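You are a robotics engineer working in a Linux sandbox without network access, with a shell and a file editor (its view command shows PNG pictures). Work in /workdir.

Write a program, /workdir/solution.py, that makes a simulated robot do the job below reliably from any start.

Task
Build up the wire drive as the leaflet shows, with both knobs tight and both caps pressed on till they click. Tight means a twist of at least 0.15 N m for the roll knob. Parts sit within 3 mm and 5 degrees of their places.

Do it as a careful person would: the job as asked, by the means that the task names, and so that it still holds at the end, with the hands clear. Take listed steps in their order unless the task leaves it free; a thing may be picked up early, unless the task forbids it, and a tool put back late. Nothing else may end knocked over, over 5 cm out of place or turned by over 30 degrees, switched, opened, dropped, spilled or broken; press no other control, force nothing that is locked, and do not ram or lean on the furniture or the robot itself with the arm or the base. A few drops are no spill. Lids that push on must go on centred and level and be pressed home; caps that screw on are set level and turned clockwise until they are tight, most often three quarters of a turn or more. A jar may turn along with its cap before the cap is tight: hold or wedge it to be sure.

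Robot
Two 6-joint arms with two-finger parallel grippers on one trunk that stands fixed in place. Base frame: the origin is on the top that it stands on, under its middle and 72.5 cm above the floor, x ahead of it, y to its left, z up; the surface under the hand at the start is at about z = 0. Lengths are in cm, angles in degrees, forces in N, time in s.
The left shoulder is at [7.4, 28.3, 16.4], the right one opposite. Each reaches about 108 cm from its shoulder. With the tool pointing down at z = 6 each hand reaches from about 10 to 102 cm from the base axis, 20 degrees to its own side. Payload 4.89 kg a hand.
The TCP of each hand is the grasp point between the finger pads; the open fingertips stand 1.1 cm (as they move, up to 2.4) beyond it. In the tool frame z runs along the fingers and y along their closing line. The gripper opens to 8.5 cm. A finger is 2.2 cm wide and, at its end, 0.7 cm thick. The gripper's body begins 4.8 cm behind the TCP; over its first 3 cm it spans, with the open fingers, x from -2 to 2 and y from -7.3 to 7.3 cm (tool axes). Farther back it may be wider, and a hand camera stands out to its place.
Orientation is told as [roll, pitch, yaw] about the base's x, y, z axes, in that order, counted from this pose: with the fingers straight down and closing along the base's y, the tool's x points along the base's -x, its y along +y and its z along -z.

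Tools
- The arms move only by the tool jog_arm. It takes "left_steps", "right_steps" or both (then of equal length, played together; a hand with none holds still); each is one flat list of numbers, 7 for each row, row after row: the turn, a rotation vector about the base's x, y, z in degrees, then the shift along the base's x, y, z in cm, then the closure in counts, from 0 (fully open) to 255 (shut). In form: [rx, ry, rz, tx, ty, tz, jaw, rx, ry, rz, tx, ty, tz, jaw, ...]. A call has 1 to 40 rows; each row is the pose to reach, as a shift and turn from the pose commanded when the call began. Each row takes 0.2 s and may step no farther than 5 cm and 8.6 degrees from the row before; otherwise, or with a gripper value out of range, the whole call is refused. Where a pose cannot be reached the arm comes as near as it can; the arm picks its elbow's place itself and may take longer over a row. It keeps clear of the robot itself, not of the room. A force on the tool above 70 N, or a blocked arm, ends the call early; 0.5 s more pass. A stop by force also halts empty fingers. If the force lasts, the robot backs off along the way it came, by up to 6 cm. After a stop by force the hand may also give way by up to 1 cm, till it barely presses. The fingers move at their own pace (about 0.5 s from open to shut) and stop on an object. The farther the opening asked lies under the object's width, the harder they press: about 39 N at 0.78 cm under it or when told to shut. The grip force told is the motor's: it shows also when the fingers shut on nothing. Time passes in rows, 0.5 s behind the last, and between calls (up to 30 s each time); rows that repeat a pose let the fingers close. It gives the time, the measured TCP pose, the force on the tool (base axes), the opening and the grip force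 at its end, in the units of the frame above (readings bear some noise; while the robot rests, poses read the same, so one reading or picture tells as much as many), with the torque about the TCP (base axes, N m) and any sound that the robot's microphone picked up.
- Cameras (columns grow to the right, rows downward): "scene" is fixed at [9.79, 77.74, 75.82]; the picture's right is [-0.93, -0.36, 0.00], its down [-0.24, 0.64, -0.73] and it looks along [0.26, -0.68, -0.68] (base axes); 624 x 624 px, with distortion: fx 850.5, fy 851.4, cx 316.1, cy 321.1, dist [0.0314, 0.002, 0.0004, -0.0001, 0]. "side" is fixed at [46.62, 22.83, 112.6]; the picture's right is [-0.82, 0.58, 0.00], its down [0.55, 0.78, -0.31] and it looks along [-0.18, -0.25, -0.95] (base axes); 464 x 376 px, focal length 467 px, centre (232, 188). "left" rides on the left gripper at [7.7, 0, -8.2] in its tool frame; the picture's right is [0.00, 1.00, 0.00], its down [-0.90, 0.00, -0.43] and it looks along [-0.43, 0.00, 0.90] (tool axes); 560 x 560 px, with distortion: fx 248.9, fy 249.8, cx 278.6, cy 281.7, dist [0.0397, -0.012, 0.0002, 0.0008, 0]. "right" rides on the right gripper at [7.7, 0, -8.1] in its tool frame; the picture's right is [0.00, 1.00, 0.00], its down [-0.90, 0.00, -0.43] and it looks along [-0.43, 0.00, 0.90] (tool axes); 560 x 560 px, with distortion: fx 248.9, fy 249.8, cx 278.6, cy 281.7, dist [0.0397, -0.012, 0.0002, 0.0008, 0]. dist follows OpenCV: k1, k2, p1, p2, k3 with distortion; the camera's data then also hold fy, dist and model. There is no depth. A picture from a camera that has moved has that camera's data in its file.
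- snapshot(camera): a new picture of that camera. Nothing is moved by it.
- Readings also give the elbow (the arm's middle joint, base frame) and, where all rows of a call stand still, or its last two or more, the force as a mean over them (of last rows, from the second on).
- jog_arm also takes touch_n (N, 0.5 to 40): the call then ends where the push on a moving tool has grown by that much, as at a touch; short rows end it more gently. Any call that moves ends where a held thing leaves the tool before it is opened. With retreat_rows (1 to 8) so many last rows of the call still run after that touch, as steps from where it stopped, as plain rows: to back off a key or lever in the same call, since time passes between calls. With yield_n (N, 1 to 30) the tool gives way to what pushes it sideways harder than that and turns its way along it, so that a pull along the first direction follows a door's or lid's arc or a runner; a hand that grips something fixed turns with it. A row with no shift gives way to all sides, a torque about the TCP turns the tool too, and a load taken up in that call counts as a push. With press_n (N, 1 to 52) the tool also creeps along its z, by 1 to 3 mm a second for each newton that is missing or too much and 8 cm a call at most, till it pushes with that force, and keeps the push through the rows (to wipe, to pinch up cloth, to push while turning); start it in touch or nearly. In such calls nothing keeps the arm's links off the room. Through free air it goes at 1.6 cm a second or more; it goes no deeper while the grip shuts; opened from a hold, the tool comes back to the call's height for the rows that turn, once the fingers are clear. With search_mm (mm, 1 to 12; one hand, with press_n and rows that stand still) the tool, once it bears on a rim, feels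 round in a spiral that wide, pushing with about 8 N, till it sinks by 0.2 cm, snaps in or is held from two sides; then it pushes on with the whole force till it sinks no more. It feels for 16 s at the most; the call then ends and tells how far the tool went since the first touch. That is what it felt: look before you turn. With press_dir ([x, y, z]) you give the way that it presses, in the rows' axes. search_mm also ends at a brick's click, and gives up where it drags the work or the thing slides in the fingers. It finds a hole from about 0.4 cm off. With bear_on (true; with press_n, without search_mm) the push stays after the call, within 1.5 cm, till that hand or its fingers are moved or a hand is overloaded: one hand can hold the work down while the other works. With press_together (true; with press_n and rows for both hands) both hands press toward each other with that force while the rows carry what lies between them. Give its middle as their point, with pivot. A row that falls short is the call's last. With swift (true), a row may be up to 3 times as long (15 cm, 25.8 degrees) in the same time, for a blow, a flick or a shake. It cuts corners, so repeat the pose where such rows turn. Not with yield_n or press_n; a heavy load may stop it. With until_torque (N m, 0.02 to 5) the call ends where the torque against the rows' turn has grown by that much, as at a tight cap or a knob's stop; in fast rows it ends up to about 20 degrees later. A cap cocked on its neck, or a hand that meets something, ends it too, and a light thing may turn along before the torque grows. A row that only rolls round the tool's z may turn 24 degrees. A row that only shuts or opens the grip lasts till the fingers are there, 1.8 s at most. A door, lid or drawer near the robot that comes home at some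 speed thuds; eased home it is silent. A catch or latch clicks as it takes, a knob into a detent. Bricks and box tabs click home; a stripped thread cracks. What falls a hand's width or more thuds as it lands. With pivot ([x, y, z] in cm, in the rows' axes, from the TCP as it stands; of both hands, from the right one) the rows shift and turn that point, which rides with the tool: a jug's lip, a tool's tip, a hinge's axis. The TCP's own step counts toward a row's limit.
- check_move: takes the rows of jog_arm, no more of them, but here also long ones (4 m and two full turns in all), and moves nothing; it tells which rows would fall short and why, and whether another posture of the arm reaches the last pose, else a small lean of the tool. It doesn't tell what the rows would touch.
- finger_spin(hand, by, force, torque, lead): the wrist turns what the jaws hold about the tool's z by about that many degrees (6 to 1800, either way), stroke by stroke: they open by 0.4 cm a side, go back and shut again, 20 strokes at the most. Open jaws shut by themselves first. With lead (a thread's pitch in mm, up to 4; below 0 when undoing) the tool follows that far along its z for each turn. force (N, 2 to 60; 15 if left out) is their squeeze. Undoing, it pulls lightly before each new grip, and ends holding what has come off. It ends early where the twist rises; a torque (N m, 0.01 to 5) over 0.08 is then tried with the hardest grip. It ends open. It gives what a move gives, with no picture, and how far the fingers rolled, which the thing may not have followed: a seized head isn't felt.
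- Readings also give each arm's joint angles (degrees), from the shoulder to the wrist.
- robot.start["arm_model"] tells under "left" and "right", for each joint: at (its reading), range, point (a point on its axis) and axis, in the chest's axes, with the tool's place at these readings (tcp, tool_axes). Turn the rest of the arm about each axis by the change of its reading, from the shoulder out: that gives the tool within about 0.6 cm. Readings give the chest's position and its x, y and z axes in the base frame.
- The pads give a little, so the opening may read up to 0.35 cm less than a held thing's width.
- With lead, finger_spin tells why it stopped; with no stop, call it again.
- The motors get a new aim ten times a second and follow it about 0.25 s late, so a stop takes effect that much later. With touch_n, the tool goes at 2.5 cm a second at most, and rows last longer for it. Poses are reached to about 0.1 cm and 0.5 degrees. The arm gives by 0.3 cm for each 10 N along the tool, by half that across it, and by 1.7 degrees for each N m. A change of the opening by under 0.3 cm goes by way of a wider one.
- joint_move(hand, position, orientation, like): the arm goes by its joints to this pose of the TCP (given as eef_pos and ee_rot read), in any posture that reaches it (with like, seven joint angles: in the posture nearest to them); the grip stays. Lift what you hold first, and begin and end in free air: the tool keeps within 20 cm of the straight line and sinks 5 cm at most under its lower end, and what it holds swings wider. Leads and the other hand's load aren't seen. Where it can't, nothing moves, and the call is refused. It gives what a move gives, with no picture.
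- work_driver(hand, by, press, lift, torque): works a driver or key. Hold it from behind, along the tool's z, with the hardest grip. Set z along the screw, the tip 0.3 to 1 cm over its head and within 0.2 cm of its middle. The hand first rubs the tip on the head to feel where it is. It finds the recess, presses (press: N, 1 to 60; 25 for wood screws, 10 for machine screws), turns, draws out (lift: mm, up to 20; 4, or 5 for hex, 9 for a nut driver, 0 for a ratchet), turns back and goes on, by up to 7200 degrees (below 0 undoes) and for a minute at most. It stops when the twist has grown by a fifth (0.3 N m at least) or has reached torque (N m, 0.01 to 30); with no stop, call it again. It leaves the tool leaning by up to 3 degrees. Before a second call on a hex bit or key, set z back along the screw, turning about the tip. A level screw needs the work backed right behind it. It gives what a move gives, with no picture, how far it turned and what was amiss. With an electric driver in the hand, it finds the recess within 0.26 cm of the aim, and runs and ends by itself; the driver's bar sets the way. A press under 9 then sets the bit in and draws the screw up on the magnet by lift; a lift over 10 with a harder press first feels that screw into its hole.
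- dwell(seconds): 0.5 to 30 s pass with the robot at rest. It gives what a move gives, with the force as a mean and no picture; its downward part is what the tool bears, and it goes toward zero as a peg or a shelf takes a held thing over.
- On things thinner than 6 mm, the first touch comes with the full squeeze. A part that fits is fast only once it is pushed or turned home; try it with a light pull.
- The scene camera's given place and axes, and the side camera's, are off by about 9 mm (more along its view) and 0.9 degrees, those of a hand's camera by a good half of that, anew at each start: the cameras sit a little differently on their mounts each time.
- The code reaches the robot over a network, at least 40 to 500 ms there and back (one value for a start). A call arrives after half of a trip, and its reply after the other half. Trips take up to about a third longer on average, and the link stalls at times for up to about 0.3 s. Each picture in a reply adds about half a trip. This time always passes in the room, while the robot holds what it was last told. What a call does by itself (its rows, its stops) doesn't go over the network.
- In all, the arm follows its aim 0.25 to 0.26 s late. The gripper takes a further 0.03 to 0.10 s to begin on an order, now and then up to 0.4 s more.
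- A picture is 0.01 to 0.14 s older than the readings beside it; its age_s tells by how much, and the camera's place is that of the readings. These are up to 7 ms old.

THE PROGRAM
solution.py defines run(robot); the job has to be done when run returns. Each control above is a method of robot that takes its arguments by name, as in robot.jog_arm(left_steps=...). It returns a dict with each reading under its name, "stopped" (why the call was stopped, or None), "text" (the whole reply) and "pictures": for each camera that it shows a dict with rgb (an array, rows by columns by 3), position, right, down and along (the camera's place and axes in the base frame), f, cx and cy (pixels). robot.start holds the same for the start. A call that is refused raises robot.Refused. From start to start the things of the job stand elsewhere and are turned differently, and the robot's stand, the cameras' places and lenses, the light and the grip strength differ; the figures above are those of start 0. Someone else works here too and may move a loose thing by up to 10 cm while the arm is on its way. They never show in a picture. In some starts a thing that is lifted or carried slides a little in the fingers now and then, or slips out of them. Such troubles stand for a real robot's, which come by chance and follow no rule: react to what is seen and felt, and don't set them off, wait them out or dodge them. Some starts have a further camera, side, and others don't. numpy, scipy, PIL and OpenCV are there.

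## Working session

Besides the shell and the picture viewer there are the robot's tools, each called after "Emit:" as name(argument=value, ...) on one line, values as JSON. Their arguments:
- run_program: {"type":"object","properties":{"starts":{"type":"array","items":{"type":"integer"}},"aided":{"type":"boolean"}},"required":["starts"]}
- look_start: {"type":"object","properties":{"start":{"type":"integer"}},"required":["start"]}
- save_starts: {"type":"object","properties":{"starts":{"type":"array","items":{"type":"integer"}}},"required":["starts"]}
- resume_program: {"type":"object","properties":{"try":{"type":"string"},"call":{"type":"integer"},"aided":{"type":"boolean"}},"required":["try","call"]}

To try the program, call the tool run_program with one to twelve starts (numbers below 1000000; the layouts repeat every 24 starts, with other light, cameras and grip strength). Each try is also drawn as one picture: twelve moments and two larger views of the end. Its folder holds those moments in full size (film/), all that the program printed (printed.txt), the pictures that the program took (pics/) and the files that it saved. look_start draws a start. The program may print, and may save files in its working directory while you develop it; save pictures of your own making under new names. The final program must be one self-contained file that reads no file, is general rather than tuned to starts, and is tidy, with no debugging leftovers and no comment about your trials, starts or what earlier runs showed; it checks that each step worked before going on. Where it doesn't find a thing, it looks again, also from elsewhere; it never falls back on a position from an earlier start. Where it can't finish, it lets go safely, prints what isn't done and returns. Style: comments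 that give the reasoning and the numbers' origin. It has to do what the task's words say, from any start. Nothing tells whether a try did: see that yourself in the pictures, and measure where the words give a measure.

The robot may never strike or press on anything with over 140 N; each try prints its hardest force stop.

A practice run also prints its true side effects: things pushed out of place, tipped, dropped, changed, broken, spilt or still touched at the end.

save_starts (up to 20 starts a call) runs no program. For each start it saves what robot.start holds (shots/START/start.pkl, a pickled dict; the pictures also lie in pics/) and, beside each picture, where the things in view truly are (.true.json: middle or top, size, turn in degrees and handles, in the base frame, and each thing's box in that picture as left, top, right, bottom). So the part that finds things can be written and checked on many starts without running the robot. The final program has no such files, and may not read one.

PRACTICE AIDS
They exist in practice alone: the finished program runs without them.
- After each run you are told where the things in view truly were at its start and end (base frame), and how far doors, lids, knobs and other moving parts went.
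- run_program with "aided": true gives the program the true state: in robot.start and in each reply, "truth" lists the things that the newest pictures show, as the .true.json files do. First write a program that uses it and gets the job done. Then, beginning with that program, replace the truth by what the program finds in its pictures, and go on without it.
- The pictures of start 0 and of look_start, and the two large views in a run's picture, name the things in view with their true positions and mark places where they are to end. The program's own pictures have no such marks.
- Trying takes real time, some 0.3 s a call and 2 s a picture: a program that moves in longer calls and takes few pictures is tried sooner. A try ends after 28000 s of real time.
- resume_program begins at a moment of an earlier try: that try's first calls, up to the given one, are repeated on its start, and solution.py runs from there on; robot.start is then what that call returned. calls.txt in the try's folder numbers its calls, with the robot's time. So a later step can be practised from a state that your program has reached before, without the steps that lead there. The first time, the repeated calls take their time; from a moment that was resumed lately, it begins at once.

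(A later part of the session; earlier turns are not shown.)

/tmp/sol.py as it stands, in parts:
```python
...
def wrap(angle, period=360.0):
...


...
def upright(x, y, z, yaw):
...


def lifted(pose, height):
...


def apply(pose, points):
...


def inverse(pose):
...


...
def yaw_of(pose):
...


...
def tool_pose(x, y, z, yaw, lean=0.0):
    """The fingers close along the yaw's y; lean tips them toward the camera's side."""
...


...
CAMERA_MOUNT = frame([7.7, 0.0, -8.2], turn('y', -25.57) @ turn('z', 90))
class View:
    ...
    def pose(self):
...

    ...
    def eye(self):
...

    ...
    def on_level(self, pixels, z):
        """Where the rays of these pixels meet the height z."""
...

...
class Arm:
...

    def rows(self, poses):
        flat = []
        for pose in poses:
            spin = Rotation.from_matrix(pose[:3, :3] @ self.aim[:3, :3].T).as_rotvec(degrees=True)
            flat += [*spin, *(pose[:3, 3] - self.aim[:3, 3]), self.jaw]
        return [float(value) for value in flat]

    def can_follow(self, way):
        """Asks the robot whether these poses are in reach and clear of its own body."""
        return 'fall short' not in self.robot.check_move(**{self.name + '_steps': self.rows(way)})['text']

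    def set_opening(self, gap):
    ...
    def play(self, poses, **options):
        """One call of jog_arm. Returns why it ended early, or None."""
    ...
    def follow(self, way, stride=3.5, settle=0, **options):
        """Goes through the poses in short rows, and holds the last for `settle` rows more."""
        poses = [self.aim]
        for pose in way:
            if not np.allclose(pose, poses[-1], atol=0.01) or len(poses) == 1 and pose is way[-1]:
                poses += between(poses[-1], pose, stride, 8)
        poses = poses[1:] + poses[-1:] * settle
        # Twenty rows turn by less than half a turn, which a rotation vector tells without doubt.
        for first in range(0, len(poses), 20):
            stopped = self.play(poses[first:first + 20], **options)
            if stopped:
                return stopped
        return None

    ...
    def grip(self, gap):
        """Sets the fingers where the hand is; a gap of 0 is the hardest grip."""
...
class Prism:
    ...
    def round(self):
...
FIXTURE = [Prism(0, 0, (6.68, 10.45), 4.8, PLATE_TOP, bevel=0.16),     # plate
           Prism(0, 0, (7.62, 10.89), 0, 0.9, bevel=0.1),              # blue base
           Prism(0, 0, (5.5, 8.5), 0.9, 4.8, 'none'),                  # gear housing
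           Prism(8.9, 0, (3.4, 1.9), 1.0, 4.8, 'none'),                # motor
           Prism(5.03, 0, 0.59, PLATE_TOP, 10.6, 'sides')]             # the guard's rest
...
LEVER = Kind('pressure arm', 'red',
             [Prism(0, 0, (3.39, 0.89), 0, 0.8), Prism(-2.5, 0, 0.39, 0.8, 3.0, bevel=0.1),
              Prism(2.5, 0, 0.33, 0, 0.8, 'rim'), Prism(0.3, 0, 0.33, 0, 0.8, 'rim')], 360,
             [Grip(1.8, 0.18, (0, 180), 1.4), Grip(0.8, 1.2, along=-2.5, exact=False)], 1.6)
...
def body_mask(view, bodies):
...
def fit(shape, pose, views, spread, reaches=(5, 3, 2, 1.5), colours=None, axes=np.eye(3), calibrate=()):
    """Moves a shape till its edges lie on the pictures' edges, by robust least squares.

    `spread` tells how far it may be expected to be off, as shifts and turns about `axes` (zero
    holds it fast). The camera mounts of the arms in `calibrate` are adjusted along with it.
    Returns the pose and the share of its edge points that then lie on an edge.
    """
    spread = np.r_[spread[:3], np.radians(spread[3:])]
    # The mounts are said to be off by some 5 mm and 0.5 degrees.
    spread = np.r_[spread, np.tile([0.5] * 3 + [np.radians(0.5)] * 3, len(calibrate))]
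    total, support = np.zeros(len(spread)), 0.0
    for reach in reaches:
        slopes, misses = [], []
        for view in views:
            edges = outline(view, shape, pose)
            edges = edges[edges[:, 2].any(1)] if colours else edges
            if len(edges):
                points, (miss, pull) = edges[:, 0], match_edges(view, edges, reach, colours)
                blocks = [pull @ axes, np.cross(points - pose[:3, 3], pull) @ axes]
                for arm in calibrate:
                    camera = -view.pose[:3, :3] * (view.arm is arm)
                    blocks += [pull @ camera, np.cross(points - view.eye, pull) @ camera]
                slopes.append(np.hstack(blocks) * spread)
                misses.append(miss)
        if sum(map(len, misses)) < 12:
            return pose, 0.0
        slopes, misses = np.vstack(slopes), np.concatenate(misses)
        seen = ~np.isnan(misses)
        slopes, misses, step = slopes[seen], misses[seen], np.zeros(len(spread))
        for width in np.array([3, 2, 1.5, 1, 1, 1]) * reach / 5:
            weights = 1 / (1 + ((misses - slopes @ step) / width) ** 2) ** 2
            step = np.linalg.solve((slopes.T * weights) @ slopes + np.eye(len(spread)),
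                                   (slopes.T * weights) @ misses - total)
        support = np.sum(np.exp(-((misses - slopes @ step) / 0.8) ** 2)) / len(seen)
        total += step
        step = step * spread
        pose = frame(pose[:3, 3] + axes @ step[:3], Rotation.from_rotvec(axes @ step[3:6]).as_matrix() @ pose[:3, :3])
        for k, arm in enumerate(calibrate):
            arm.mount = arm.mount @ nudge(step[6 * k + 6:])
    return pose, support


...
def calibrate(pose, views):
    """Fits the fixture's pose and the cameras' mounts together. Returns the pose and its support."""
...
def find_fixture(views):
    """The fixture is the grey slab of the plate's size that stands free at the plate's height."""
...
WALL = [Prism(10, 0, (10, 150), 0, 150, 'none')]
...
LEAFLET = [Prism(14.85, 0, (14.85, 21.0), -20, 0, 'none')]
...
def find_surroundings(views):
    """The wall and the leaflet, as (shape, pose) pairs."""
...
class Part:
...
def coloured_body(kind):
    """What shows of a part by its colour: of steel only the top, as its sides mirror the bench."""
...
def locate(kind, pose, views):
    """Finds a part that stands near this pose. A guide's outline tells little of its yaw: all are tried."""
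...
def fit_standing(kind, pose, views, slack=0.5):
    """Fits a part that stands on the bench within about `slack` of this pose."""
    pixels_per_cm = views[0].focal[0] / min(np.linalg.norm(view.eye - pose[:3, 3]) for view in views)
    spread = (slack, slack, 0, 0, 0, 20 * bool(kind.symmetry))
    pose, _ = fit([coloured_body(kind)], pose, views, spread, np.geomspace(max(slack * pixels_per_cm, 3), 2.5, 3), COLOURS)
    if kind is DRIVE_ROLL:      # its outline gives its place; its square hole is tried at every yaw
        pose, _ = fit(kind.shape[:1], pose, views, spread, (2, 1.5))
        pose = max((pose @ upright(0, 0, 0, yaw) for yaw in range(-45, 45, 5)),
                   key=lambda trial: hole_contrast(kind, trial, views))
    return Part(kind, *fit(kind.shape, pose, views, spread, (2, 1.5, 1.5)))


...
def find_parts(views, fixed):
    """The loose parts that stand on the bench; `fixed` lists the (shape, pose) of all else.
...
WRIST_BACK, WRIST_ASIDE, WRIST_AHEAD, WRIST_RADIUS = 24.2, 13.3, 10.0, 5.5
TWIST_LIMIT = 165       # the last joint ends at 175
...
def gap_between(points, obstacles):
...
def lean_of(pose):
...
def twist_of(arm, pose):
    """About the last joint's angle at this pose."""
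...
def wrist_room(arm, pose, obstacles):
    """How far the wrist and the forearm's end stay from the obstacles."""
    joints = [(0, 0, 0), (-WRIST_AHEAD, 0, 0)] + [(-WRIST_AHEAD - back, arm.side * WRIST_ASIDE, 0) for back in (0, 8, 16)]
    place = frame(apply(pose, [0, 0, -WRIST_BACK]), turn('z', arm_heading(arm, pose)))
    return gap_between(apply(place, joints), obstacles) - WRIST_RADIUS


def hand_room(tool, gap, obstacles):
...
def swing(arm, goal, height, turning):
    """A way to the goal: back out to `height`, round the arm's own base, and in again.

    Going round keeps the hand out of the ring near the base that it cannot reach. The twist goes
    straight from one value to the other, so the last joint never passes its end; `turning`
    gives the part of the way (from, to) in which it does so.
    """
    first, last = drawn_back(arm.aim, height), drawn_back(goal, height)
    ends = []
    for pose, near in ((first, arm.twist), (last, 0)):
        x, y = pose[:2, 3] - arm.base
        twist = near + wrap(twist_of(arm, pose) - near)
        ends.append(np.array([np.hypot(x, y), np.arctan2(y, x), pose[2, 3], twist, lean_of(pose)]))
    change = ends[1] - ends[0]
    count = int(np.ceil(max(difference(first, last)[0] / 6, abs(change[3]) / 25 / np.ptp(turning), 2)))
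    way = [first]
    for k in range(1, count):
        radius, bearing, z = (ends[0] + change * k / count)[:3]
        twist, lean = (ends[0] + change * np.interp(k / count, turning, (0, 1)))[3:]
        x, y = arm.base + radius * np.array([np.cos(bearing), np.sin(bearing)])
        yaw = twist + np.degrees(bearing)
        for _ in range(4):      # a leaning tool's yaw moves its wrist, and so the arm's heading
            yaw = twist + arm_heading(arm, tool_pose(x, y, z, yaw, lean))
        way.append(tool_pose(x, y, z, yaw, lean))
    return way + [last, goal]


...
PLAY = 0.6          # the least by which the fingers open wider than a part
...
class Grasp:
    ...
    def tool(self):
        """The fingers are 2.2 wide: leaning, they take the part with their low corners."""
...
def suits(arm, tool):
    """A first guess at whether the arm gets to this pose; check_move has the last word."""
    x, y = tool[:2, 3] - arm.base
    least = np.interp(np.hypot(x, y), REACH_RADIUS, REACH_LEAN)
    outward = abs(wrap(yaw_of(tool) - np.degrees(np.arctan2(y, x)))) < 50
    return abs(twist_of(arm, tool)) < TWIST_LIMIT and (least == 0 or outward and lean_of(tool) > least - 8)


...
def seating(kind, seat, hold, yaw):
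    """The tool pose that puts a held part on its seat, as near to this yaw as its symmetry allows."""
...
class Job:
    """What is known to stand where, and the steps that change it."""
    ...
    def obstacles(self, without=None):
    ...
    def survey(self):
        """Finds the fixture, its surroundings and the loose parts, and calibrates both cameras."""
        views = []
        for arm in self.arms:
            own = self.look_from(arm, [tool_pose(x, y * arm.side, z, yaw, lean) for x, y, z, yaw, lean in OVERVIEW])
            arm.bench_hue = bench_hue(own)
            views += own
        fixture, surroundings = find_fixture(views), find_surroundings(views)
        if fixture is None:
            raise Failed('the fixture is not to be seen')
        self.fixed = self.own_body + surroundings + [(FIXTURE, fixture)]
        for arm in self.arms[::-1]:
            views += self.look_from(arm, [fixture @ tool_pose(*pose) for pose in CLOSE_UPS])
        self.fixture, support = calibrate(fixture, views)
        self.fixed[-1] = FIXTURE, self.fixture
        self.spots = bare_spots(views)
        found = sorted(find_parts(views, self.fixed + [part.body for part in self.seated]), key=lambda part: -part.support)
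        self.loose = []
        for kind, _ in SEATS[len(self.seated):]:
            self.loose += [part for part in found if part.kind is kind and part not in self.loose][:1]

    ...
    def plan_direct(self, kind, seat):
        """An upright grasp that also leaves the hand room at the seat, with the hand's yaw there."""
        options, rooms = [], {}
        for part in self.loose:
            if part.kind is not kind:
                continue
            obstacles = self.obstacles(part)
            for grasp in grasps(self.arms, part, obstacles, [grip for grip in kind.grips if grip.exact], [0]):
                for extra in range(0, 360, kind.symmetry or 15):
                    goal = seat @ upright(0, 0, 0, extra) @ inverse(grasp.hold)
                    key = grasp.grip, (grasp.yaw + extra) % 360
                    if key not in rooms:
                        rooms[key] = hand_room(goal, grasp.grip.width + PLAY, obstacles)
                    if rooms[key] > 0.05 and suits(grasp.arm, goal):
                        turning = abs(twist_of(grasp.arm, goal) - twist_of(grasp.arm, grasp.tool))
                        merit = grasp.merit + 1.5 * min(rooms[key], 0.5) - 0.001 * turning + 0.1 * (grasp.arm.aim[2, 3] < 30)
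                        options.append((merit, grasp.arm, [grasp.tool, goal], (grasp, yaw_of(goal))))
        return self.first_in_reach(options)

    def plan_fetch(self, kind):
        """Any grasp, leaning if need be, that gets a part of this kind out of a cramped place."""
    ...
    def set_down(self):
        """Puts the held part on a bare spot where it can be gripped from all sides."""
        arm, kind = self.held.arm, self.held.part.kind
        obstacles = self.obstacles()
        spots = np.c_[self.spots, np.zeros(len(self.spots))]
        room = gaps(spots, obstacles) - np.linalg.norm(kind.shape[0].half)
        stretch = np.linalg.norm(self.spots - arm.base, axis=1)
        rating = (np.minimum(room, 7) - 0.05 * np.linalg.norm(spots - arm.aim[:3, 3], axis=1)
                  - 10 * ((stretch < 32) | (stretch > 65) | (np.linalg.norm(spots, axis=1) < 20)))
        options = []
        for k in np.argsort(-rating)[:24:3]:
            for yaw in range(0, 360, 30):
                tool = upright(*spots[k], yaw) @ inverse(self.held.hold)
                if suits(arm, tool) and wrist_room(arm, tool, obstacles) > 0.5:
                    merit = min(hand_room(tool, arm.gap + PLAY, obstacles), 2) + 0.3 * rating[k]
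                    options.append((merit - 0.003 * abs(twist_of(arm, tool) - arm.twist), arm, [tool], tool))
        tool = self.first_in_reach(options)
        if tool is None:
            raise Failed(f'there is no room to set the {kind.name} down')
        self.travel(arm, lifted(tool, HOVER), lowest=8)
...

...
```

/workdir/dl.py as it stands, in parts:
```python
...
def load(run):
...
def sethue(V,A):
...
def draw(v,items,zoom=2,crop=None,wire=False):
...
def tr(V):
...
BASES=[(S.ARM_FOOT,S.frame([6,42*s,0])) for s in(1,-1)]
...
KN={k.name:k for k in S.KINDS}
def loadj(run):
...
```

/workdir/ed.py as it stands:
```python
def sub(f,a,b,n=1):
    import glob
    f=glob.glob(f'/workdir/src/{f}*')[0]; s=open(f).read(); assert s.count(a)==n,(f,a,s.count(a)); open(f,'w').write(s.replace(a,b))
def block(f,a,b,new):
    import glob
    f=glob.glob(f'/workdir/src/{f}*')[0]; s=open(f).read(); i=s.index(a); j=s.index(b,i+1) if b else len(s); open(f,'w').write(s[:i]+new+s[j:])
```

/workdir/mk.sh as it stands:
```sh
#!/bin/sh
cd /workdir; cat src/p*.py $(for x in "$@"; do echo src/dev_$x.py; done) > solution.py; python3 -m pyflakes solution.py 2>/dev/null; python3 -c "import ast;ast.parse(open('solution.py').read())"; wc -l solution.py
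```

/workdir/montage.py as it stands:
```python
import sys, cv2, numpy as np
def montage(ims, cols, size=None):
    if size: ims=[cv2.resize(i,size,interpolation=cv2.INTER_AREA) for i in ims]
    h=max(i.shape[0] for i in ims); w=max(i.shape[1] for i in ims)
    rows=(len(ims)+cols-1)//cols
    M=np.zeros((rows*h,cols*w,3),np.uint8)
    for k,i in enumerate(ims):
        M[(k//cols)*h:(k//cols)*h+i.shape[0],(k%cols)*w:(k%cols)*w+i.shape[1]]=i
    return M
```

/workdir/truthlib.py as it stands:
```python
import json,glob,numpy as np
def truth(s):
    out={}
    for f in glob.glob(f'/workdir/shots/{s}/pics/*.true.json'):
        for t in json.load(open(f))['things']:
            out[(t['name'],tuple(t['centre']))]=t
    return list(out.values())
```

View /workdir/v/a.png

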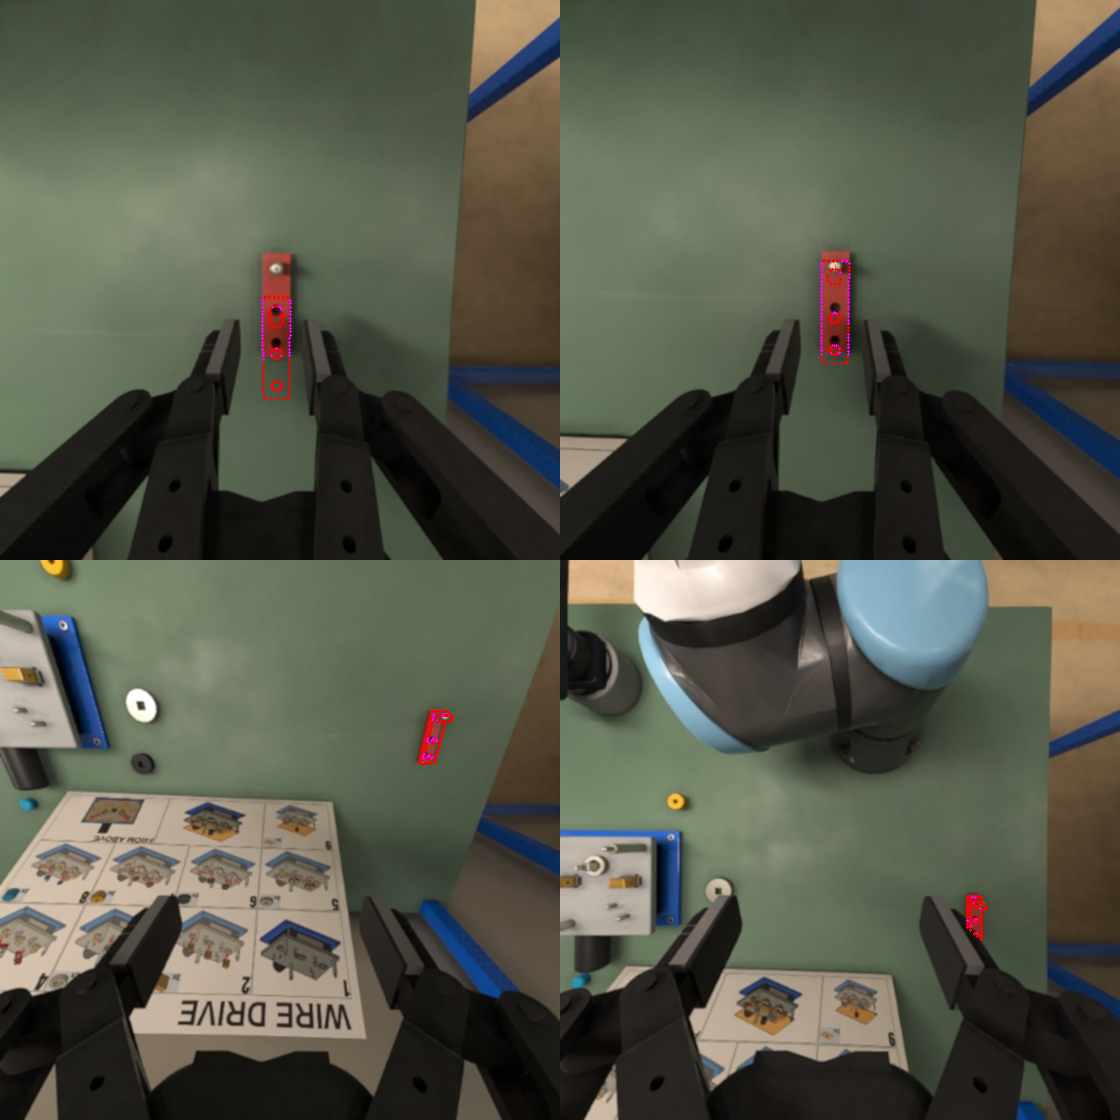

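```bash
cd /workdir; python3 - <<'E'
from dl import *
V,A=loadj('013')
for i,v in enumerate(V):
    if i in (16,17,24,25,38,39,40,41,42,43,44,59,60,61,62,70,90,110):
        p=v.log['pic']; loc=S.apply(S.inverse(v.tool),p['position']); m=v.log['mount']
        print(i,v.arm.name,v.tag,v.tool[:3,3],'given',loc,'age',p['age_s'],'mount',m[:3,3],np.degrees(S.Rotation.from_matrix(m[:3,:3]@S.CAMERA_MOUNT[:3,:3].T).as_rotvec()),[ (t['centre'],t['yaw'],t['tilt']) for t in v.log['truth'] if t['name']=='pressure arm'])
for i in (40,42):
    v=V[i]; v.arm.mount=v.log['mount']; p=S.locate(S.LEVER,S.upright(33.93 if i==40 else 36.14,57.97,0,.4),[v]); print(p.pose[:3,3],p.support)
E
```

```text
16 left pick [37.7  21.28  6.81] given [ 7.73  0.02 -8.18] age 0.017 mount [ 7.89  0.38 -8.12] [ 0.18  0.27 -0.24] [([11.0, 11.8, 1.5], -116.0, 0), ([33.7, -25.6, 1.5], 175.0, 0)]
17 left pick [37.95 21.06  3.28] given [ 7.75  0.03 -8.19] age 0.044 mount [ 7.89  0.38 -8.12] [ 0.18  0.27 -0.24] [([11.0, 11.8, 1.5], -116.0, 0), ([33.7, -25.6, 1.5], 175.0, 0)]
24 left pick [18.53 21.88  6.61] given [ 7.73  0.03 -8.12] age 0.022 mount [ 7.89  0.38 -8.12] [ 0.18  0.27 -0.24] [([11.0, 11.8, 1.5], -116.0, 0), ([33.7, -25.6, 1.5], 175.0, 0)]
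25 left pick [18.63 21.67  3.33] given [ 7.71  0.01 -8.13] age 0.045 mount [ 7.89  0.38 -8.12] [ 0.18  0.27 -0.24] [([11.0, 11.8, 1.5], -116.0, 0), ([33.7, -25.6, 1.5], 175.0, 0)]
38 left pick [10.2  10.41  6.22] given [ 7.74 -0.06 -8.15] age 0.018 mount [ 7.89  0.38 -8.12] [ 0.18  0.27 -0.24] [([11.0, 11.8, 1.5], -116.0, 0), ([33.7, -25.6, 1.5], 175.0, 0)]
39 left pick [10.24 10.21  2.93] given [ 7.75 -0.04 -8.16] age 0.038 mount [ 7.89  0.38 -8.12] [ 0.18  0.27 -0.24] [([11.0, 11.8, 1.5], -116.0, 0), ([33.7, -25.6, 1.5], 175.0, 0)]
40 left pick [35.51 57.7   6.49] given [ 7.7   0.04 -8.19] age 0.027 mount [ 7.89  0.38 -8.12] [ 0.18  0.27 -0.24] [([33.9, 57.9, 1.5], 0.0, 0), ([33.7, -25.6, 1.5], 175.0, 0)]
41 left pick [35.6  57.88  2.86] given [ 7.7   0.07 -8.16] age 0.04 mount [ 7.89  0.38 -8.12] [ 0.18  0.27 -0.24] [([33.9, 57.9, 1.5], -1.0, 0), ([33.7, -25.6, 1.5], 175.0, 0)]
42 left pick [37.89 57.84  6.6 ] given [ 7.72  0.08 -8.17] age 0.016 mount [ 7.89  0.38 -8.12] [ 0.18  0.27 -0.24] [([36.1, 58.0, 1.5], 0.0, 0), ([33.7, -25.6, 1.5], 175.0, 0)]
43 left look_from [42.27 35.87 32.04] given [ 7.72  0.05 -8.15] age 0.014 mount [ 7.89  0.38 -8.12] [ 0.18  0.27 -0.24] [([36.1, 58.0, 1.5], 0.0, 0), ([33.7, -25.6, 1.5], 175.0, 0)]
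44 left look_from [28.05 35.89 30.07] given [ 7.7   0.06 -8.16] age 0.03 mount [ 7.89  0.38 -8.12] [ 0.18  0.27 -0.24] [([36.1, 58.0, 1.5], 0.0, 0), ([33.7, -25.6, 1.5], 175.0, 0)]
59 left pick [ 32.44 -25.62   6.21] given [ 7.71  0.05 -8.19] age 0.045 mount [ 7.95  0.4  -8.09] [ 0.21  0.12 -0.19] [([36.1, 58.0, 1.5], 0.0, 0), ([33.7, -25.6, 1.5], 175.0, 0)]
60 left pick [ 32.39 -25.45   2.55] given [ 7.7   0.04 -8.18] age 0.019 mount [ 7.95  0.4  -8.09] [ 0.21  0.12 -0.19] [([36.1, 58.0, 1.5], 0.0, 0), ([33.8, -25.6, 1.5], 174.0, 0)]
61 left pick [47.61 54.73  6.25] given [ 7.67  0.06 -8.16] age 0.013 mount [ 7.95  0.4  -8.09] [ 0.21  0.12 -0.19] [([36.1, 58.0, 1.5], 0.0, 0), ([48.1, 56.0, 1.5], -120.0, 0)]
62 left pick [47.38 54.76  2.69] given [ 7.65  0.05 -8.19] age 0.013 mount [ 7.95  0.4  -8.09] [ 0.21  0.12 -0.19] [([36.1, 58.0, 1.5], 0.0, 0), ([48.1, 56.0, 1.5], -120.0, 0)]
70 left look_from [28.08 35.98 29.97] given [ 7.74  0.04 -8.14] age 0.031 mount [ 7.95  0.4  -8.09] [ 0.21  0.12 -0.19] [([36.1, 58.0, 1.5], 0.0, 0), ([33.1, -5.6, 7.5], -50.0, 0)]
90 right look_from [ 27.7  -35.84  29.83] given [ 7.57  0.01 -8.18] age 0.031 mount [ 8.02  0.22 -8.07] [ 0.35 -0.05 -0.02] [([36.1, 58.0, 1.5], 0.0, 0), ([33.1, -5.6, 7.5], -50.0, 0)]
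110 right look_from [30.36 -0.02 16.96] given [ 7.58  0.01 -8.12] age 0.045 mount [ 8.17  0.09 -7.83] [0.23 0.1  0.  ] [([36.1, 58.0, 1.5], 0.0, 0), ([33.1, -5.6, 7.5], -50.0, 0)]
[33.93 57.95  0.  ] 0.8716532377920558
[36.06 57.82  0.  ] 0.1704837015535294
```

```bash
cd /workdir; python3 - <<'E'
from dl import *
V,A=loadj('013')
for i in (40,41,42,43):
    v=V[i]; p=v.log['pic']; R=np.array([p['right'],p['down'],p['along']]).T
    print(i,np.degrees(S.Rotation.from_matrix(v.tool[:3,:3].T@R@S.CAMERA_MOUNT[:3,:3].T).as_rotvec()),S.lean_of(v.tool))
for i in (0,30,60,80,100,len(V)-9):
    print(i,V[i].arm.name,V[i].log['mount'][:3,3])
print(A['left'].mount[:3,3])
ims=[]
for i,x in ((40,33.93),(42,36.14)):
    v=V[i]; v.arm.mount=v.log['mount']; ims.append(draw(v,[(S.LEVER.shape,S.upright(x,57.97,0,0.4))],zoom=3,crop=(220,230,340,400)))
    pose=S.upright(x,57.97,0,.4)
    pose,s=S.fit([S.coloured_body(S.LEVER)],pose,[v],(.5,.5,0,0,0,20),np.geomspace(8,2.5,3),S.COLOURS); print(pose[:3,3],S.yaw_of(pose),s)
    ims.append(draw(v,[(S.LEVER.shape,pose)],zoom=3,crop=(220,230,340,400)))
cv2.imwrite('v/a.png',np.hstack(ims))
E
```

```text
40 [ 0.01  0.06 -0.  ] 19.999999999999996
41 [ 0.01  0.06 -0.  ] 19.999999999999996
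42 [ 0.01  0.01 -0.03] 19.999999999999996
43 [-0.07  0.09 -0.04] 0.2
0 left [ 7.7  0.  -8.2]
30 right [ 8.04  0.18 -8.05]
60 left [ 7.95  0.4  -8.09]
80 right [ 8.21  0.14 -7.89]
100 left [ 8.4   0.44 -7.72]
108 right [ 8.05  0.21 -8.05]
[ 8.68  0.51 -7.67]
[33.78 58.11  0.  ] -0.44068415091869484 0.4145849809361072
[36.02 57.79  0.  ] 0.33446947556307755 0.47628363950749175
```

View /workdir/v/a.png

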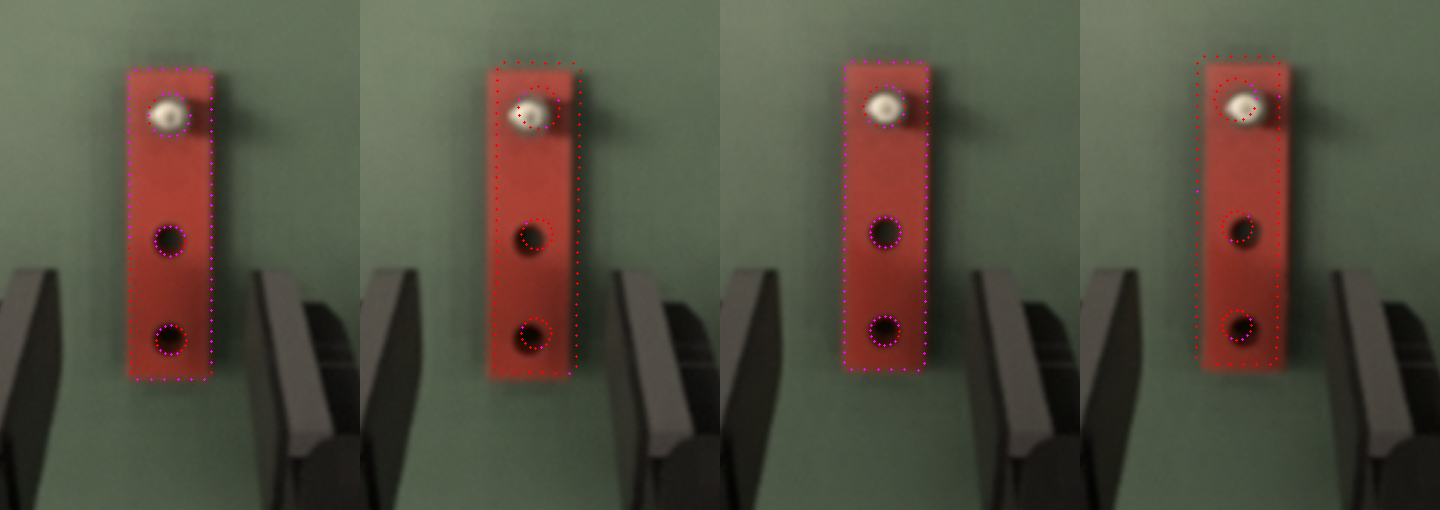

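```bash
cd /workdir; cat > t6.py <<'E'
from dl import *
def show(tag,A,F,s): print(tag,'F',F[:2,3],'%.2f'%S.yaw_of(F),'s %.3f'%s,*[(a.mount[:3,3],np.degrees(S.Rotation.from_matrix(a.mount[:3,:3]@S.CAMERA_MOUNT[:3,:3].T).as_rotvec())) for a in A.values()])
V,A=loadj('013'); arms=list(A.values())
for a in arms: a.mount=S.CAMERA_MOUNT.copy()
SV=[v for v in V if v.tag=='look_from']
for k in range(3):
    W=SV[16*k:16*k+16]
    F=S.find_fixture(W[:8]); show('find',A,F,0)
    F,s=S.fit(S.FIXTURE[:1],F,W,(1,1,0,0,0,3),(16,10,6,4,3),colours=['grey'],calibrate=arms); show('col',A,F,s)
    for i in range(3):
        F,s=S.fit(S.FIXTURE,F,W,(1,1,0,0,0,3),(3,2,1.5,1.5),calibrate=arms); show('fine',A,F,s)
E
python3 t6.py | sed 's/array//g'
```

```text
find F [30.36 -0.37] 0.01 s 0.000 (([ 8.39,  0.14, -7.84]), ([ 0.4 ,  0.08, -0.15])) (([ 8.2 , -0.08, -7.91]), ([ 0.35,  0.23, -0.09]))
col F [30.76 -0.02] 0.05 s 0.627 (([ 7.83,  0.4 , -8.  ]), ([ 0.23,  0.29, -0.21])) (([ 7.96,  0.19, -7.92]), ([ 0.31, -0.04, -0.09]))
fine F [30.77 -0.  ] 0.04 s 0.747 (([ 7.89,  0.38, -8.12]), ([ 0.18,  0.28, -0.24])) (([ 8.04,  0.18, -8.05]), ([ 0.27, -0.09, -0.06]))
fine F [30.77 -0.  ] 0.04 s 0.747 (([ 7.89,  0.38, -8.12]), ([ 0.18,  0.27, -0.24])) (([ 8.04,  0.18, -8.05]), ([ 0.27, -0.09, -0.06]))
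fine F [30.77 -0.  ] 0.04 s 0.747 (([ 7.89,  0.38, -8.12]), ([ 0.18,  0.28, -0.24])) (([ 8.04,  0.18, -8.05]), ([ 0.27, -0.1 , -0.06]))
find F [30.4  -0.19] -0.07 s 0.000 (([ 8.42,  0.47, -7.72]), ([ 0.66, -0.07, -0.13])) (([ 8.1 ,  0.17, -7.99]), ([0.44, 0.38, 0.  ]))
col F [30.75 -0.03] -0.06 s 0.617 (([ 7.92,  0.46, -7.94]), ([ 0.36,  0.09, -0.13])) (([ 7.92,  0.22, -7.96]), ([0.33, 0.09, 0.02]))
fine F [30.77 -0.02] -0.03 s 0.693 (([ 7.95,  0.4 , -8.09]), ([ 0.21,  0.13, -0.19])) (([ 8.03,  0.22, -8.07]), ([ 0.34, -0.03, -0.  ]))
fine F [30.77 -0.02] -0.03 s 0.694 (([ 7.95,  0.4 , -8.1 ]), ([ 0.21,  0.12, -0.19])) (([ 8.03,  0.22, -8.07]), ([ 0.34, -0.04, -0.  ]))
fine F [30.77 -0.02] -0.03 s 0.693 (([ 7.95,  0.4 , -8.1 ]), ([ 0.21,  0.13, -0.19])) (([ 8.03,  0.22, -8.07]), ([ 0.34, -0.04, -0.  ]))
find F [30.39 -0.16] -0.04 s 0.000 (([ 8.6 ,  0.49, -7.74]), ([ 0.58, -0.31, -0.19])) (([ 8.21,  0.14, -7.89]), ([ 0.33,  0.21, -0.  ]))
col F [30.76 -0.02] 0.01 s 0.624 (([ 7.92,  0.38, -7.96]), ([ 0.18,  0.14, -0.2 ])) (([ 7.92,  0.22, -7.95]), ([ 0.37,  0.07, -0.03]))
fine F [30.77 -0.01] -0.01 s 0.692 (([ 7.94,  0.36, -8.11]), ([ 0.13,  0.19, -0.24])) (([ 8.02,  0.21, -8.07]), ([ 0.35, -0.04, -0.03]))
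fine F [30.77 -0.01] -0.01 s 0.694 (([ 7.94,  0.36, -8.11]), ([ 0.14,  0.19, -0.25])) (([ 8.03,  0.22, -8.07]), ([ 0.36, -0.05, -0.03]))
fine F [30.77 -0.01] -0.01 s 0.693 (([ 7.94,  0.36, -8.11]), ([ 0.14,  0.19, -0.25])) (([ 8.02,  0.21, -8.07]), ([ 0.35, -0.05, -0.03]))
```

```bash
cd /workdir; python3 - <<'E'
from ed import *
sub('p3','''    spread = np.r_[spread, np.tile([0.5] * 3 + [np.radians(0.5)] * 3, len(calibrate))]
''','''    spread = np.r_[spread, np.tile([0.5] * 3 + [np.radians(0.5)] * 3, len(calibrate))]
    # Strong colours bleed up to 3 pixels beyond the outline; that is one more unknown.
    spread = np.r_[spread, 2.0 * bool(colours)]
''')
sub('p3','slopes.append(np.hstack(blocks) * spread)','slopes.append(np.hstack(blocks + [np.ones((len(miss), 1))]) * spread)')
sub('p3','total += step','total[:-1] += step[:-1]')
sub('p4','np.geomspace(max(slack * pixels_per_cm, 3), 2.5, 3)','np.geomspace(slack * pixels_per_cm + 2, 4, 3)')
E
python3 t6.py | sed 's/array//g' | head -5
cat > t7.py <<'E'
from dl import *
rng=np.random.default_rng(0); R={}
for run in sys.argv[1:]:
    V,A=loadj(run)
    for i,v in enumerate(V):
        if v.tag=='pick' and v.log['kind'] is None and v.log['truth']:
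            v.arm.mount=v.log['mount']; v.hidden=S.body_mask(v,[(S.FIXTURE,v.log['fixture'])])
            tip=S.apply(v.tool,[0,0,2.4]); t=min(v.log['truth'],key=lambda t:np.linalg.norm(t['centre'][:2]-tip[:2]))
            if t['name'] not in KN or t['tilt']>3 or np.linalg.norm(t['centre'][:2]-tip[:2])>3: continue
            k=KN[t['name']]
            for j in range(4):
                d=rng.uniform(-.3,.3,2)*(j>0); p=S.locate(k,S.upright(*(t['centre'][:2]+d),0,t['yaw']+rng.uniform(-5,5)),[v])
                e=np.linalg.norm(p.pose[:2,3]-t['centre'][:2]); dy=abs(S.wrap(S.yaw_of(p.pose)-t['yaw'],k.symmetry or 1e-9))
                R.setdefault(k.name,[]).append((e,dy,p.support))
                if e>.15 or dy>4 or p.support<.45: print(run,i,k.name,d,'%.2f %.1f %.2f'%(e,dy,p.support))
for k in R: r=np.array(R[k]); print(k,len(r),'med',np.median(r,0),'worst',r[:,:2].max(0),r[:,2].min().round(2))
E
python3 t7.py 013; python3 t2.py 2>&1 | grep -v "^010"
```

```text
find F [30.91 -0.32] -0.02 s 0.000 (([ 7.95,  0.32, -7.92]), ([ 0.62, -0.05, -0.24])) (([ 8.18, -0.27, -7.89]), ([ 0.08, -0.54, -0.05]))
col F [30.77 -0.01] 0.07 s 0.645 (([ 7.85,  0.41, -8.07]), ([ 0.24,  0.31, -0.23])) (([ 7.98,  0.21, -7.99]), ([ 0.37, -0.03, -0.09]))
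fine F [30.77 -0.  ] 0.04 s 0.749 (([ 7.89,  0.38, -8.12]), ([ 0.18,  0.28, -0.24])) (([ 8.04,  0.18, -8.05]), ([ 0.27, -0.09, -0.06]))
fine F [30.77 -0.  ] 0.04 s 0.749 (([ 7.89,  0.38, -8.12]), ([ 0.18,  0.27, -0.24])) (([ 8.04,  0.18, -8.05]), ([ 0.27, -0.09, -0.06]))
fine F [30.77 -0.  ] 0.04 s 0.748 (([ 7.89,  0.38, -8.12]), ([ 0.18,  0.28, -0.24])) (([ 8.04,  0.18, -8.05]), ([ 0.27, -0.09, -0.06]))
013 24 wire guide [ 0.11 -0.07] 0.05 5.2 0.56
wire guide 16 med [0.05 1.09 0.87] worst [0.08 5.19] 0.48
roll spacer 8 med [0.05 0.   0.84] worst [0.09 0.  ] 0.82
pressure arm 28 med [0.06 0.39 0.88] worst [0.08 0.45] 0.81
   err [0.04 0.01] [0.04 0.04] []
   err [ 0.03 -0.02] [0.04 0.02] []
Traceback (most recent call last):
  File "/workdir/t2.py", line 9, in <module>
    P=S.find_parts(V,[(S.FIXTURE,F),(S.TRUNK,np.eye(4))]+BASES+env)
  File "/tmp/sol.py", line 812, in find_parts
    for k, spot in enumerate(view.on_level(middles[1:], 1.0), 1):
                             ~~~~~~~~~~~~~^^^^^^^^^^^^^^^^^^
  File "/tmp/sol.py", line 126, in on_level
    flat = cv2.undistortPoints(np.asarray(pixels, float).reshape(-1, 1, 2), matrix, self.dist)[:, 0]
           ~~~~~~~~~~~~~~~~~~~^^^^^^^^^^^^^^^^^^^^^^^^^^^^^^^^^^^^^^^^^^^^^^^^^^^^^^^^^^^^^^^^
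cv2.error: OpenCV(4.12.0) /io/opencv/modules/calib3d/src/undistort.dispatch.cpp:347: error: (-215:Assertion failed) CV_IS_MAT(_src) && CV_IS_MAT(_dst) && (_src->rows == 1 || _src->cols == 1) && (_dst->rows == 1 || _dst->cols == 1) && _src->cols + _src->rows - 1 == _dst->rows + _dst->cols - 1 && (CV_MAT_TYPE(_src->type) == CV_32FC2 || CV_MAT_TYPE(_src->type) == CV_64FC2) && (CV_MAT_TYPE(_dst->type) == CV_32FC2 || CV_MAT_TYPE(_dst->type) == CV_64FC2) in function 'cvUndistortPointsInternal'
```

```bash
cd /workdir; python3 - <<'E'
from ed import *
sub('p4','''        for k, spot in enumerate(view.on_level(middles[1:], 1.0), 1):
''','''        for k in range(1, count):
            spot = view.on_level(middles[k], 1.0)[0]
''')
sub('p4','''            spot = view.on_level(middles[k], 1.0)[0]
            ray''','''            spot = view.on_level(middles[k], 1.0)[0]
            ray''')
block('p1','    def rows(','    def can_follow','''    def rows(self, poses):
        flat, last = [], np.zeros(3)
        for pose in poses:
            spin = Rotation.from_matrix(pose[:3, :3] @ self.aim[:3, :3].T).as_rotvec(degrees=True)
            # Past half a turn, the same attitude is told the long way round, so that the rows run on.
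            other = spin * (1 - 360 / max(np.linalg.norm(spin), 1e-6))
            last = min(spin, other, key=lambda option: np.linalg.norm(option - last))
            flat += [*last, *(pose[:3, 3] - self.aim[:3, 3]), self.jaw]
        return [float(value) for value in flat]

''')
sub('p5','''    """How far the wrist and the forearm's end stay from the obstacles."""
''','''    """How far the wrist and the forearm's end stay from the tall ones among the obstacles."""
    tall = [(shape, where) for shape, where in obstacles if shape is WALL or shape is LEAFLET or shape is FIXTURE]
''')
sub('p5',"return gap_between(apply(place, joints), obstacles) - WRIST_RADIUS","return gap_between(apply(place, joints), tall) - WRIST_RADIUS if tall else np.inf")
E
cat > t8.py <<'E'
from dl import *
import time
class R: start={}
def offline(run):
    V,A=load(run); sethue(V,A); F,M=pickle.load(open(f'runs/{run}/cal.pkl','rb'))
    for k in A: A[k].mount=M[k]; A[k].aim=S.tool_pose(42,59*A[k].side,36,0); A[k].gap=8.5; A[k].twist=0
    J=S.Job.__new__(S.Job); J.arms=list(A.values()); J.own_body=[(S.TRUNK,np.eye(4))]+BASES; J.fixed=J.own_body+S.find_surroundings(V[:8])+[(S.FIXTURE,F)]; J.fixture=F
    J.loose=[S.Part(KN[t['name']],S.upright(*t['centre'][:2],0,t['yaw'])) for t in tr(V)]; J.seated=[]; J.held=None; J.reaches=lambda a,t:True
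    return J
def G(g): return '%s %s(%.0f %.0f) w%.1f yaw %.0f lean %d room %.2f tw %.0f'%(g.arm.name,g.part.kind.name,*g.part.pose[:2,3],g.grip.width,S.yaw_of(g.tool),g.lean,g.room,S.twist_of(g.arm,g.tool))
if __name__=='__main__':
  for run in sys.argv[1:]:
    J=offline(run); print(run,J.fixture[:2,3])
    for kind,seat in S.SEATS:
        seat=J.fixture@seat; p=J.plan_direct(kind,seat)
        if p:
            g=p[0]; goal=S.seating(kind,seat,g.hold,p[1]); print('  ',G(g),'| place yaw %.0f room %.2f tw %.0f'%(p[1],S.hand_room(goal,g.grip.width+.6,J.obstacles(g.part)),S.twist_of(g.arm,goal)))
        else:
            g=J.plan_fetch(kind); print('   FETCH',G(g) if g else None)
        if g: J.loose.remove(g.part)
        J.seated.append(S.Part(kind,seat))
E
python3 t8.py 010_start1 010_start16
```

```text
010_start1 [30.78  0.  ]
   left wire guide(33 30) w2.0 yaw 11 lean 0 room 2.50 tw 8 | place yaw -0 room 0.43 tw 44
   right wire guide(18 6) w2.0 yaw 37 lean 0 room 1.71 tw -24 | place yaw -0 room 0.43 tw -36
   left wire guide(13 -1) w1.2 yaw -176 lean 0 room 0.80 tw -113 | place yaw -90 room 0.40 tw -54
   left roll spacer(25 -28) w2.6 yaw -85 lean 0 room 2.51 tw -21 | place yaw -75 room 0.23 tw -26
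   right roll spacer(6 -6) w2.6 yaw 112 lean 0 room 0.55 tw 44 | place yaw 90 room 0.23 tw 41
   right pressure arm(32 -25) w1.8 yaw 70 lean 0 room 4.48 tw 65 | place yaw 130 room 0.21 tw 96
   left pressure arm(30 22) w1.8 yaw -88 lean 0 room 7.47 tw -71 | place yaw 50 room 0.21 tw 84
   right drive roll(24 -21) w4.0 yaw -37 lean 0 room 4.27 tw -57 | place yaw -0 room 0.32 tw -43
   FETCH right drive roll(42 -4) w4.0 yaw -54 lean 60 room 0.56 tw -62
   left pressure roll(8 14) w3.0 yaw -35 lean 0 room 4.39 tw 22 | place yaw -15 room 0.30 tw 31
   right pressure roll(11 -15) w3.0 yaw 29 lean 0 room 5.61 tw -22 | place yaw 15 room 0.30 tw -31
   right roll knob(13 -5) w2.4 yaw 104 lean 0 room 1.72 tw 45 | place yaw 90 room 0.59 tw 47
   right roll knob(45 -11) w2.4 yaw 20 lean 0 room 3.68 tw -3 | place yaw 45 room 0.59 tw -4
   left axle cap(8 -28) w1.8 yaw -68 lean 0 room 3.43 tw 10 | place yaw -30 room 0.43 tw 16
   left axle cap(9 4) w1.8 yaw -142 lean 0 room 0.28 tw -76 | place yaw -150 room 0.43 tw -111
   right drive guard(56 -26) w2.4 yaw 6 lean 0 room 8.52 tw 3 | place yaw 180 room 2.26 tw 136
010_start16 [ 35.76 -19.98]
   right wire guide(42 -4) w1.2 yaw 101 lean 0 room 2.23 tw 69 | place yaw 90 room 0.40 tw 74
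   left wire guide(18 -45) w1.2 yaw 135 lean 0 room 2.09 tw -152 | place yaw -90 room 0.40 tw -33
   FETCH right wire guide(47 -24) w2.3 yaw -64 lean 50 room 0.68 tw -48
   right roll spacer(54 -33) w2.6 yaw -7 lean 0 room 2.04 tw -2 | place yaw 15 room 0.23 tw 5
   left roll spacer(17 -23) w2.6 yaw -75 lean 0 room 1.93 tw -6 | place yaw -60 room 0.23 tw -7
   right pressure arm(11 -3) w1.8 yaw 167 lean 0 room 1.32 tw 106 | place yaw 130 room 0.21 tw 127
   FETCH right pressure arm(25 -32) w0.8 yaw -17 lean 20 room 1.05 tw -4
   left drive roll(38 0) w4.0 yaw 10 lean 0 room 2.87 tw 48 | place yaw 0 room 0.32 tw 57
   left drive roll(28 -52) w4.0 yaw -30 lean 0 room 6.81 tw 39 | place yaw 0 room 0.32 tw 53
   left pressure roll(30 13) w3.0 yaw -2 lean 0 room 14.59 tw 28 | place yaw -15 room 0.30 tw 40
   left pressure roll(24 -40) w3.0 yaw -26 lean 0 room 2.79 tw 42 | place yaw 15 room 0.30 tw 66
   right roll knob(15 -15) w2.4 yaw 44 lean 0 room 2.40 tw 1 | place yaw 15 room 0.59 tw 5
   right roll knob(53 -27) w2.4 yaw 28 lean 0 room 1.81 tw 26 | place yaw 45 room 0.59 tw 22
   right axle cap(22 -20) w1.8 yaw 29 lean 0 room 2.59 tw 4 | place yaw 15 room 0.43 tw 6
   right axle cap(12 -10) w1.8 yaw 55 lean 0 room 1.73 tw -0 | place yaw 15 room 0.43 tw -6
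   right drive guard(51 -54) w2.4 yaw -26 lean 0 room 17.10 tw 5 | place yaw -90 room 2.50 tw -105
```

```bash
cd /workdir; python3 - <<'E'
from ed import *
sub('p1','''        # Twenty rows turn by less than half a turn, which a rotation vector tells without doubt.
        for first in range(0, len(poses), 20):
            stopped = self.play(poses[first:first + 20], **options)
''','''        for first in range(0, len(poses), 40):
            stopped = self.play(poses[first:first + 40], **options)
''')
sub('p5','''    return abs(twist_of(arm, tool)) < TWIST_LIMIT and (least == 0 or outward and lean_of(tool) > least - 8)
''','''    at_other_base = np.linalg.norm(tool[:2, 3] - arm.base * [1, -1]) < 28
    return abs(twist_of(arm, tool)) < TWIST_LIMIT and not at_other_base and (
        least == 0 or outward and lean_of(tool) > least - 8)
''')
sub('p6','''        fixture, surroundings = find_fixture(views), find_surroundings(views)
        if fixture is None:
''','''        fixture = find_fixture(views) if self.fixture is None else self.fixture
        surroundings = find_surroundings(views)
        if fixture is None:
''')
sub('p6','''        self.fixture, support = calibrate(fixture, views)
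        self.fixed[-1] = FIXTURE, self.fixture
''','''        if self.fixture is None:
            self.fixture, support = calibrate(fixture, views)
            self.fixed[-1] = FIXTURE, self.fixture
''')
sub('p6','''                        rooms[key] = hand_room(goal, grasp.grip.width + PLAY, obstacles)
                    if rooms[key] > 0.05 and suits(grasp.arm, goal):''','''                        # At the seat the plate is always near; a little higher, the room to the sides shows.
                        rooms[key] = [hand_room(lifted(goal, z), grasp.grip.width + PLAY, obstacles) for z in (0, 0.4)]
                    if rooms[key][0] > 0.05 and suits(grasp.arm, goal):''')
sub('p6',"merit = grasp.merit + 1.5 * min(rooms[key], 0.5) - 0.001 * turning + 0.1 * (grasp.arm.aim[2, 3] < 30)","merit = grasp.merit + np.minimum(rooms[key], (0.4, 0.8)).sum() - 0.0005 * turning")
sub('p6','''                  - 10 * ((stretch < 32) | (stretch > 65) | (np.linalg.norm(spots, axis=1) < 20)))''','''                  - 10 * ((stretch < 32) | (stretch > 55) | (arm.side * spots[:, 1] < 0) | (spots[:, 0] < 18)))''')
E
./mk.sh log; python3 t2.py 2>&1 | grep -v "^010"; python3 - <<'E'
from dl import *
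V,A=loadj('013'); W=[v for v in V if v.tag=='look_from'][16:32]; F=V[59].log['fixture']
for a in A.values(): a.mount=[v for v in V[59:] if v.arm is a][0].log['mount']
P=S.find_parts(W,[(S.FIXTURE,F),(S.TRUNK,np.eye(4))]+BASES+S.find_surroundings(W[:8])); print([(p.kind.name,p.pose[:2,3].round().tolist(),round(float(p.support),2)) for p in P])
E
```

```text
1351 solution.py
   err [0.04 0.01] [0.04 0.04] []
   err [ 0.03 -0.02] [0.04 0.02] []
   err [ 0.01 -0.01] [0.04 0.04] [('wire guide', [8.0, -28.0], 0.47)]
   err [-0.   -0.01] [0.05 0.04] []
   err [ 0.02 -0.01] [0.03 0.04] []
   err [0.   0.01] [0.05 0.04] [('axle cap', [71.0, 47.0], 0.6)]
   err [ 0.01 -0.  ] [0.03 0.02] [('axle cap', [66.0, 50.0], 0.53)]
   err [0.02 0.01] [0.03 0.03] [('axle cap', [71.0, 50.0], 0.47)]
   err [-0.01  0.03] [0.03 0.04] []
   err [-0.  0.] [0.04 0.04] []
   err [-0.   -0.01] [0.05 0.03] []
   err [ 0.01 -0.  ] [0.04 0.03] []
wire guide [0.64, 0.68, 0.7, 0.72, 0.76, 0.76] 0.83
roll spacer [0.74, 0.75, 0.76, 0.78, 0.79, 0.79] 0.825
drive roll [0.7, 0.71, 0.74, 0.78, 0.78, 0.78] 0.825
pressure arm [0.73, 0.74, 0.76, 0.76, 0.77, 0.77] 0.82
pressure roll [0.69, 0.69, 0.7, 0.71, 0.72, 0.72] 0.77
drive guard [0.75, 0.76, 0.79, 0.8, 0.82, 0.83] 0.83
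roll knob [0.58, 0.68, 0.69, 0.69, 0.7, 0.71] 0.74
axle cap [0.58, 0.65, 0.67, 0.68, 0.7, 0.71] 0.765
[('roll knob', [18.0, 11.0], 0.77), ('drive roll', [32.0, 17.0], 0.84), ('pressure arm', [36.0, 58.0], 0.71), ('pressure roll', [40.0, 16.0], 0.75), ('axle cap', [46.0, -4.0], 0.79), ('axle cap', [3.0, 13.0], 0.77), ('roll knob', [14.0, -15.0], 0.64), ('drive roll', [22.0, -26.0], 0.83), ('pressure arm', [34.0, -26.0], 0.75), ('drive guard', [52.0, -26.0], 0.8), ('pressure roll', [28.0, -34.0], 0.75)]
```

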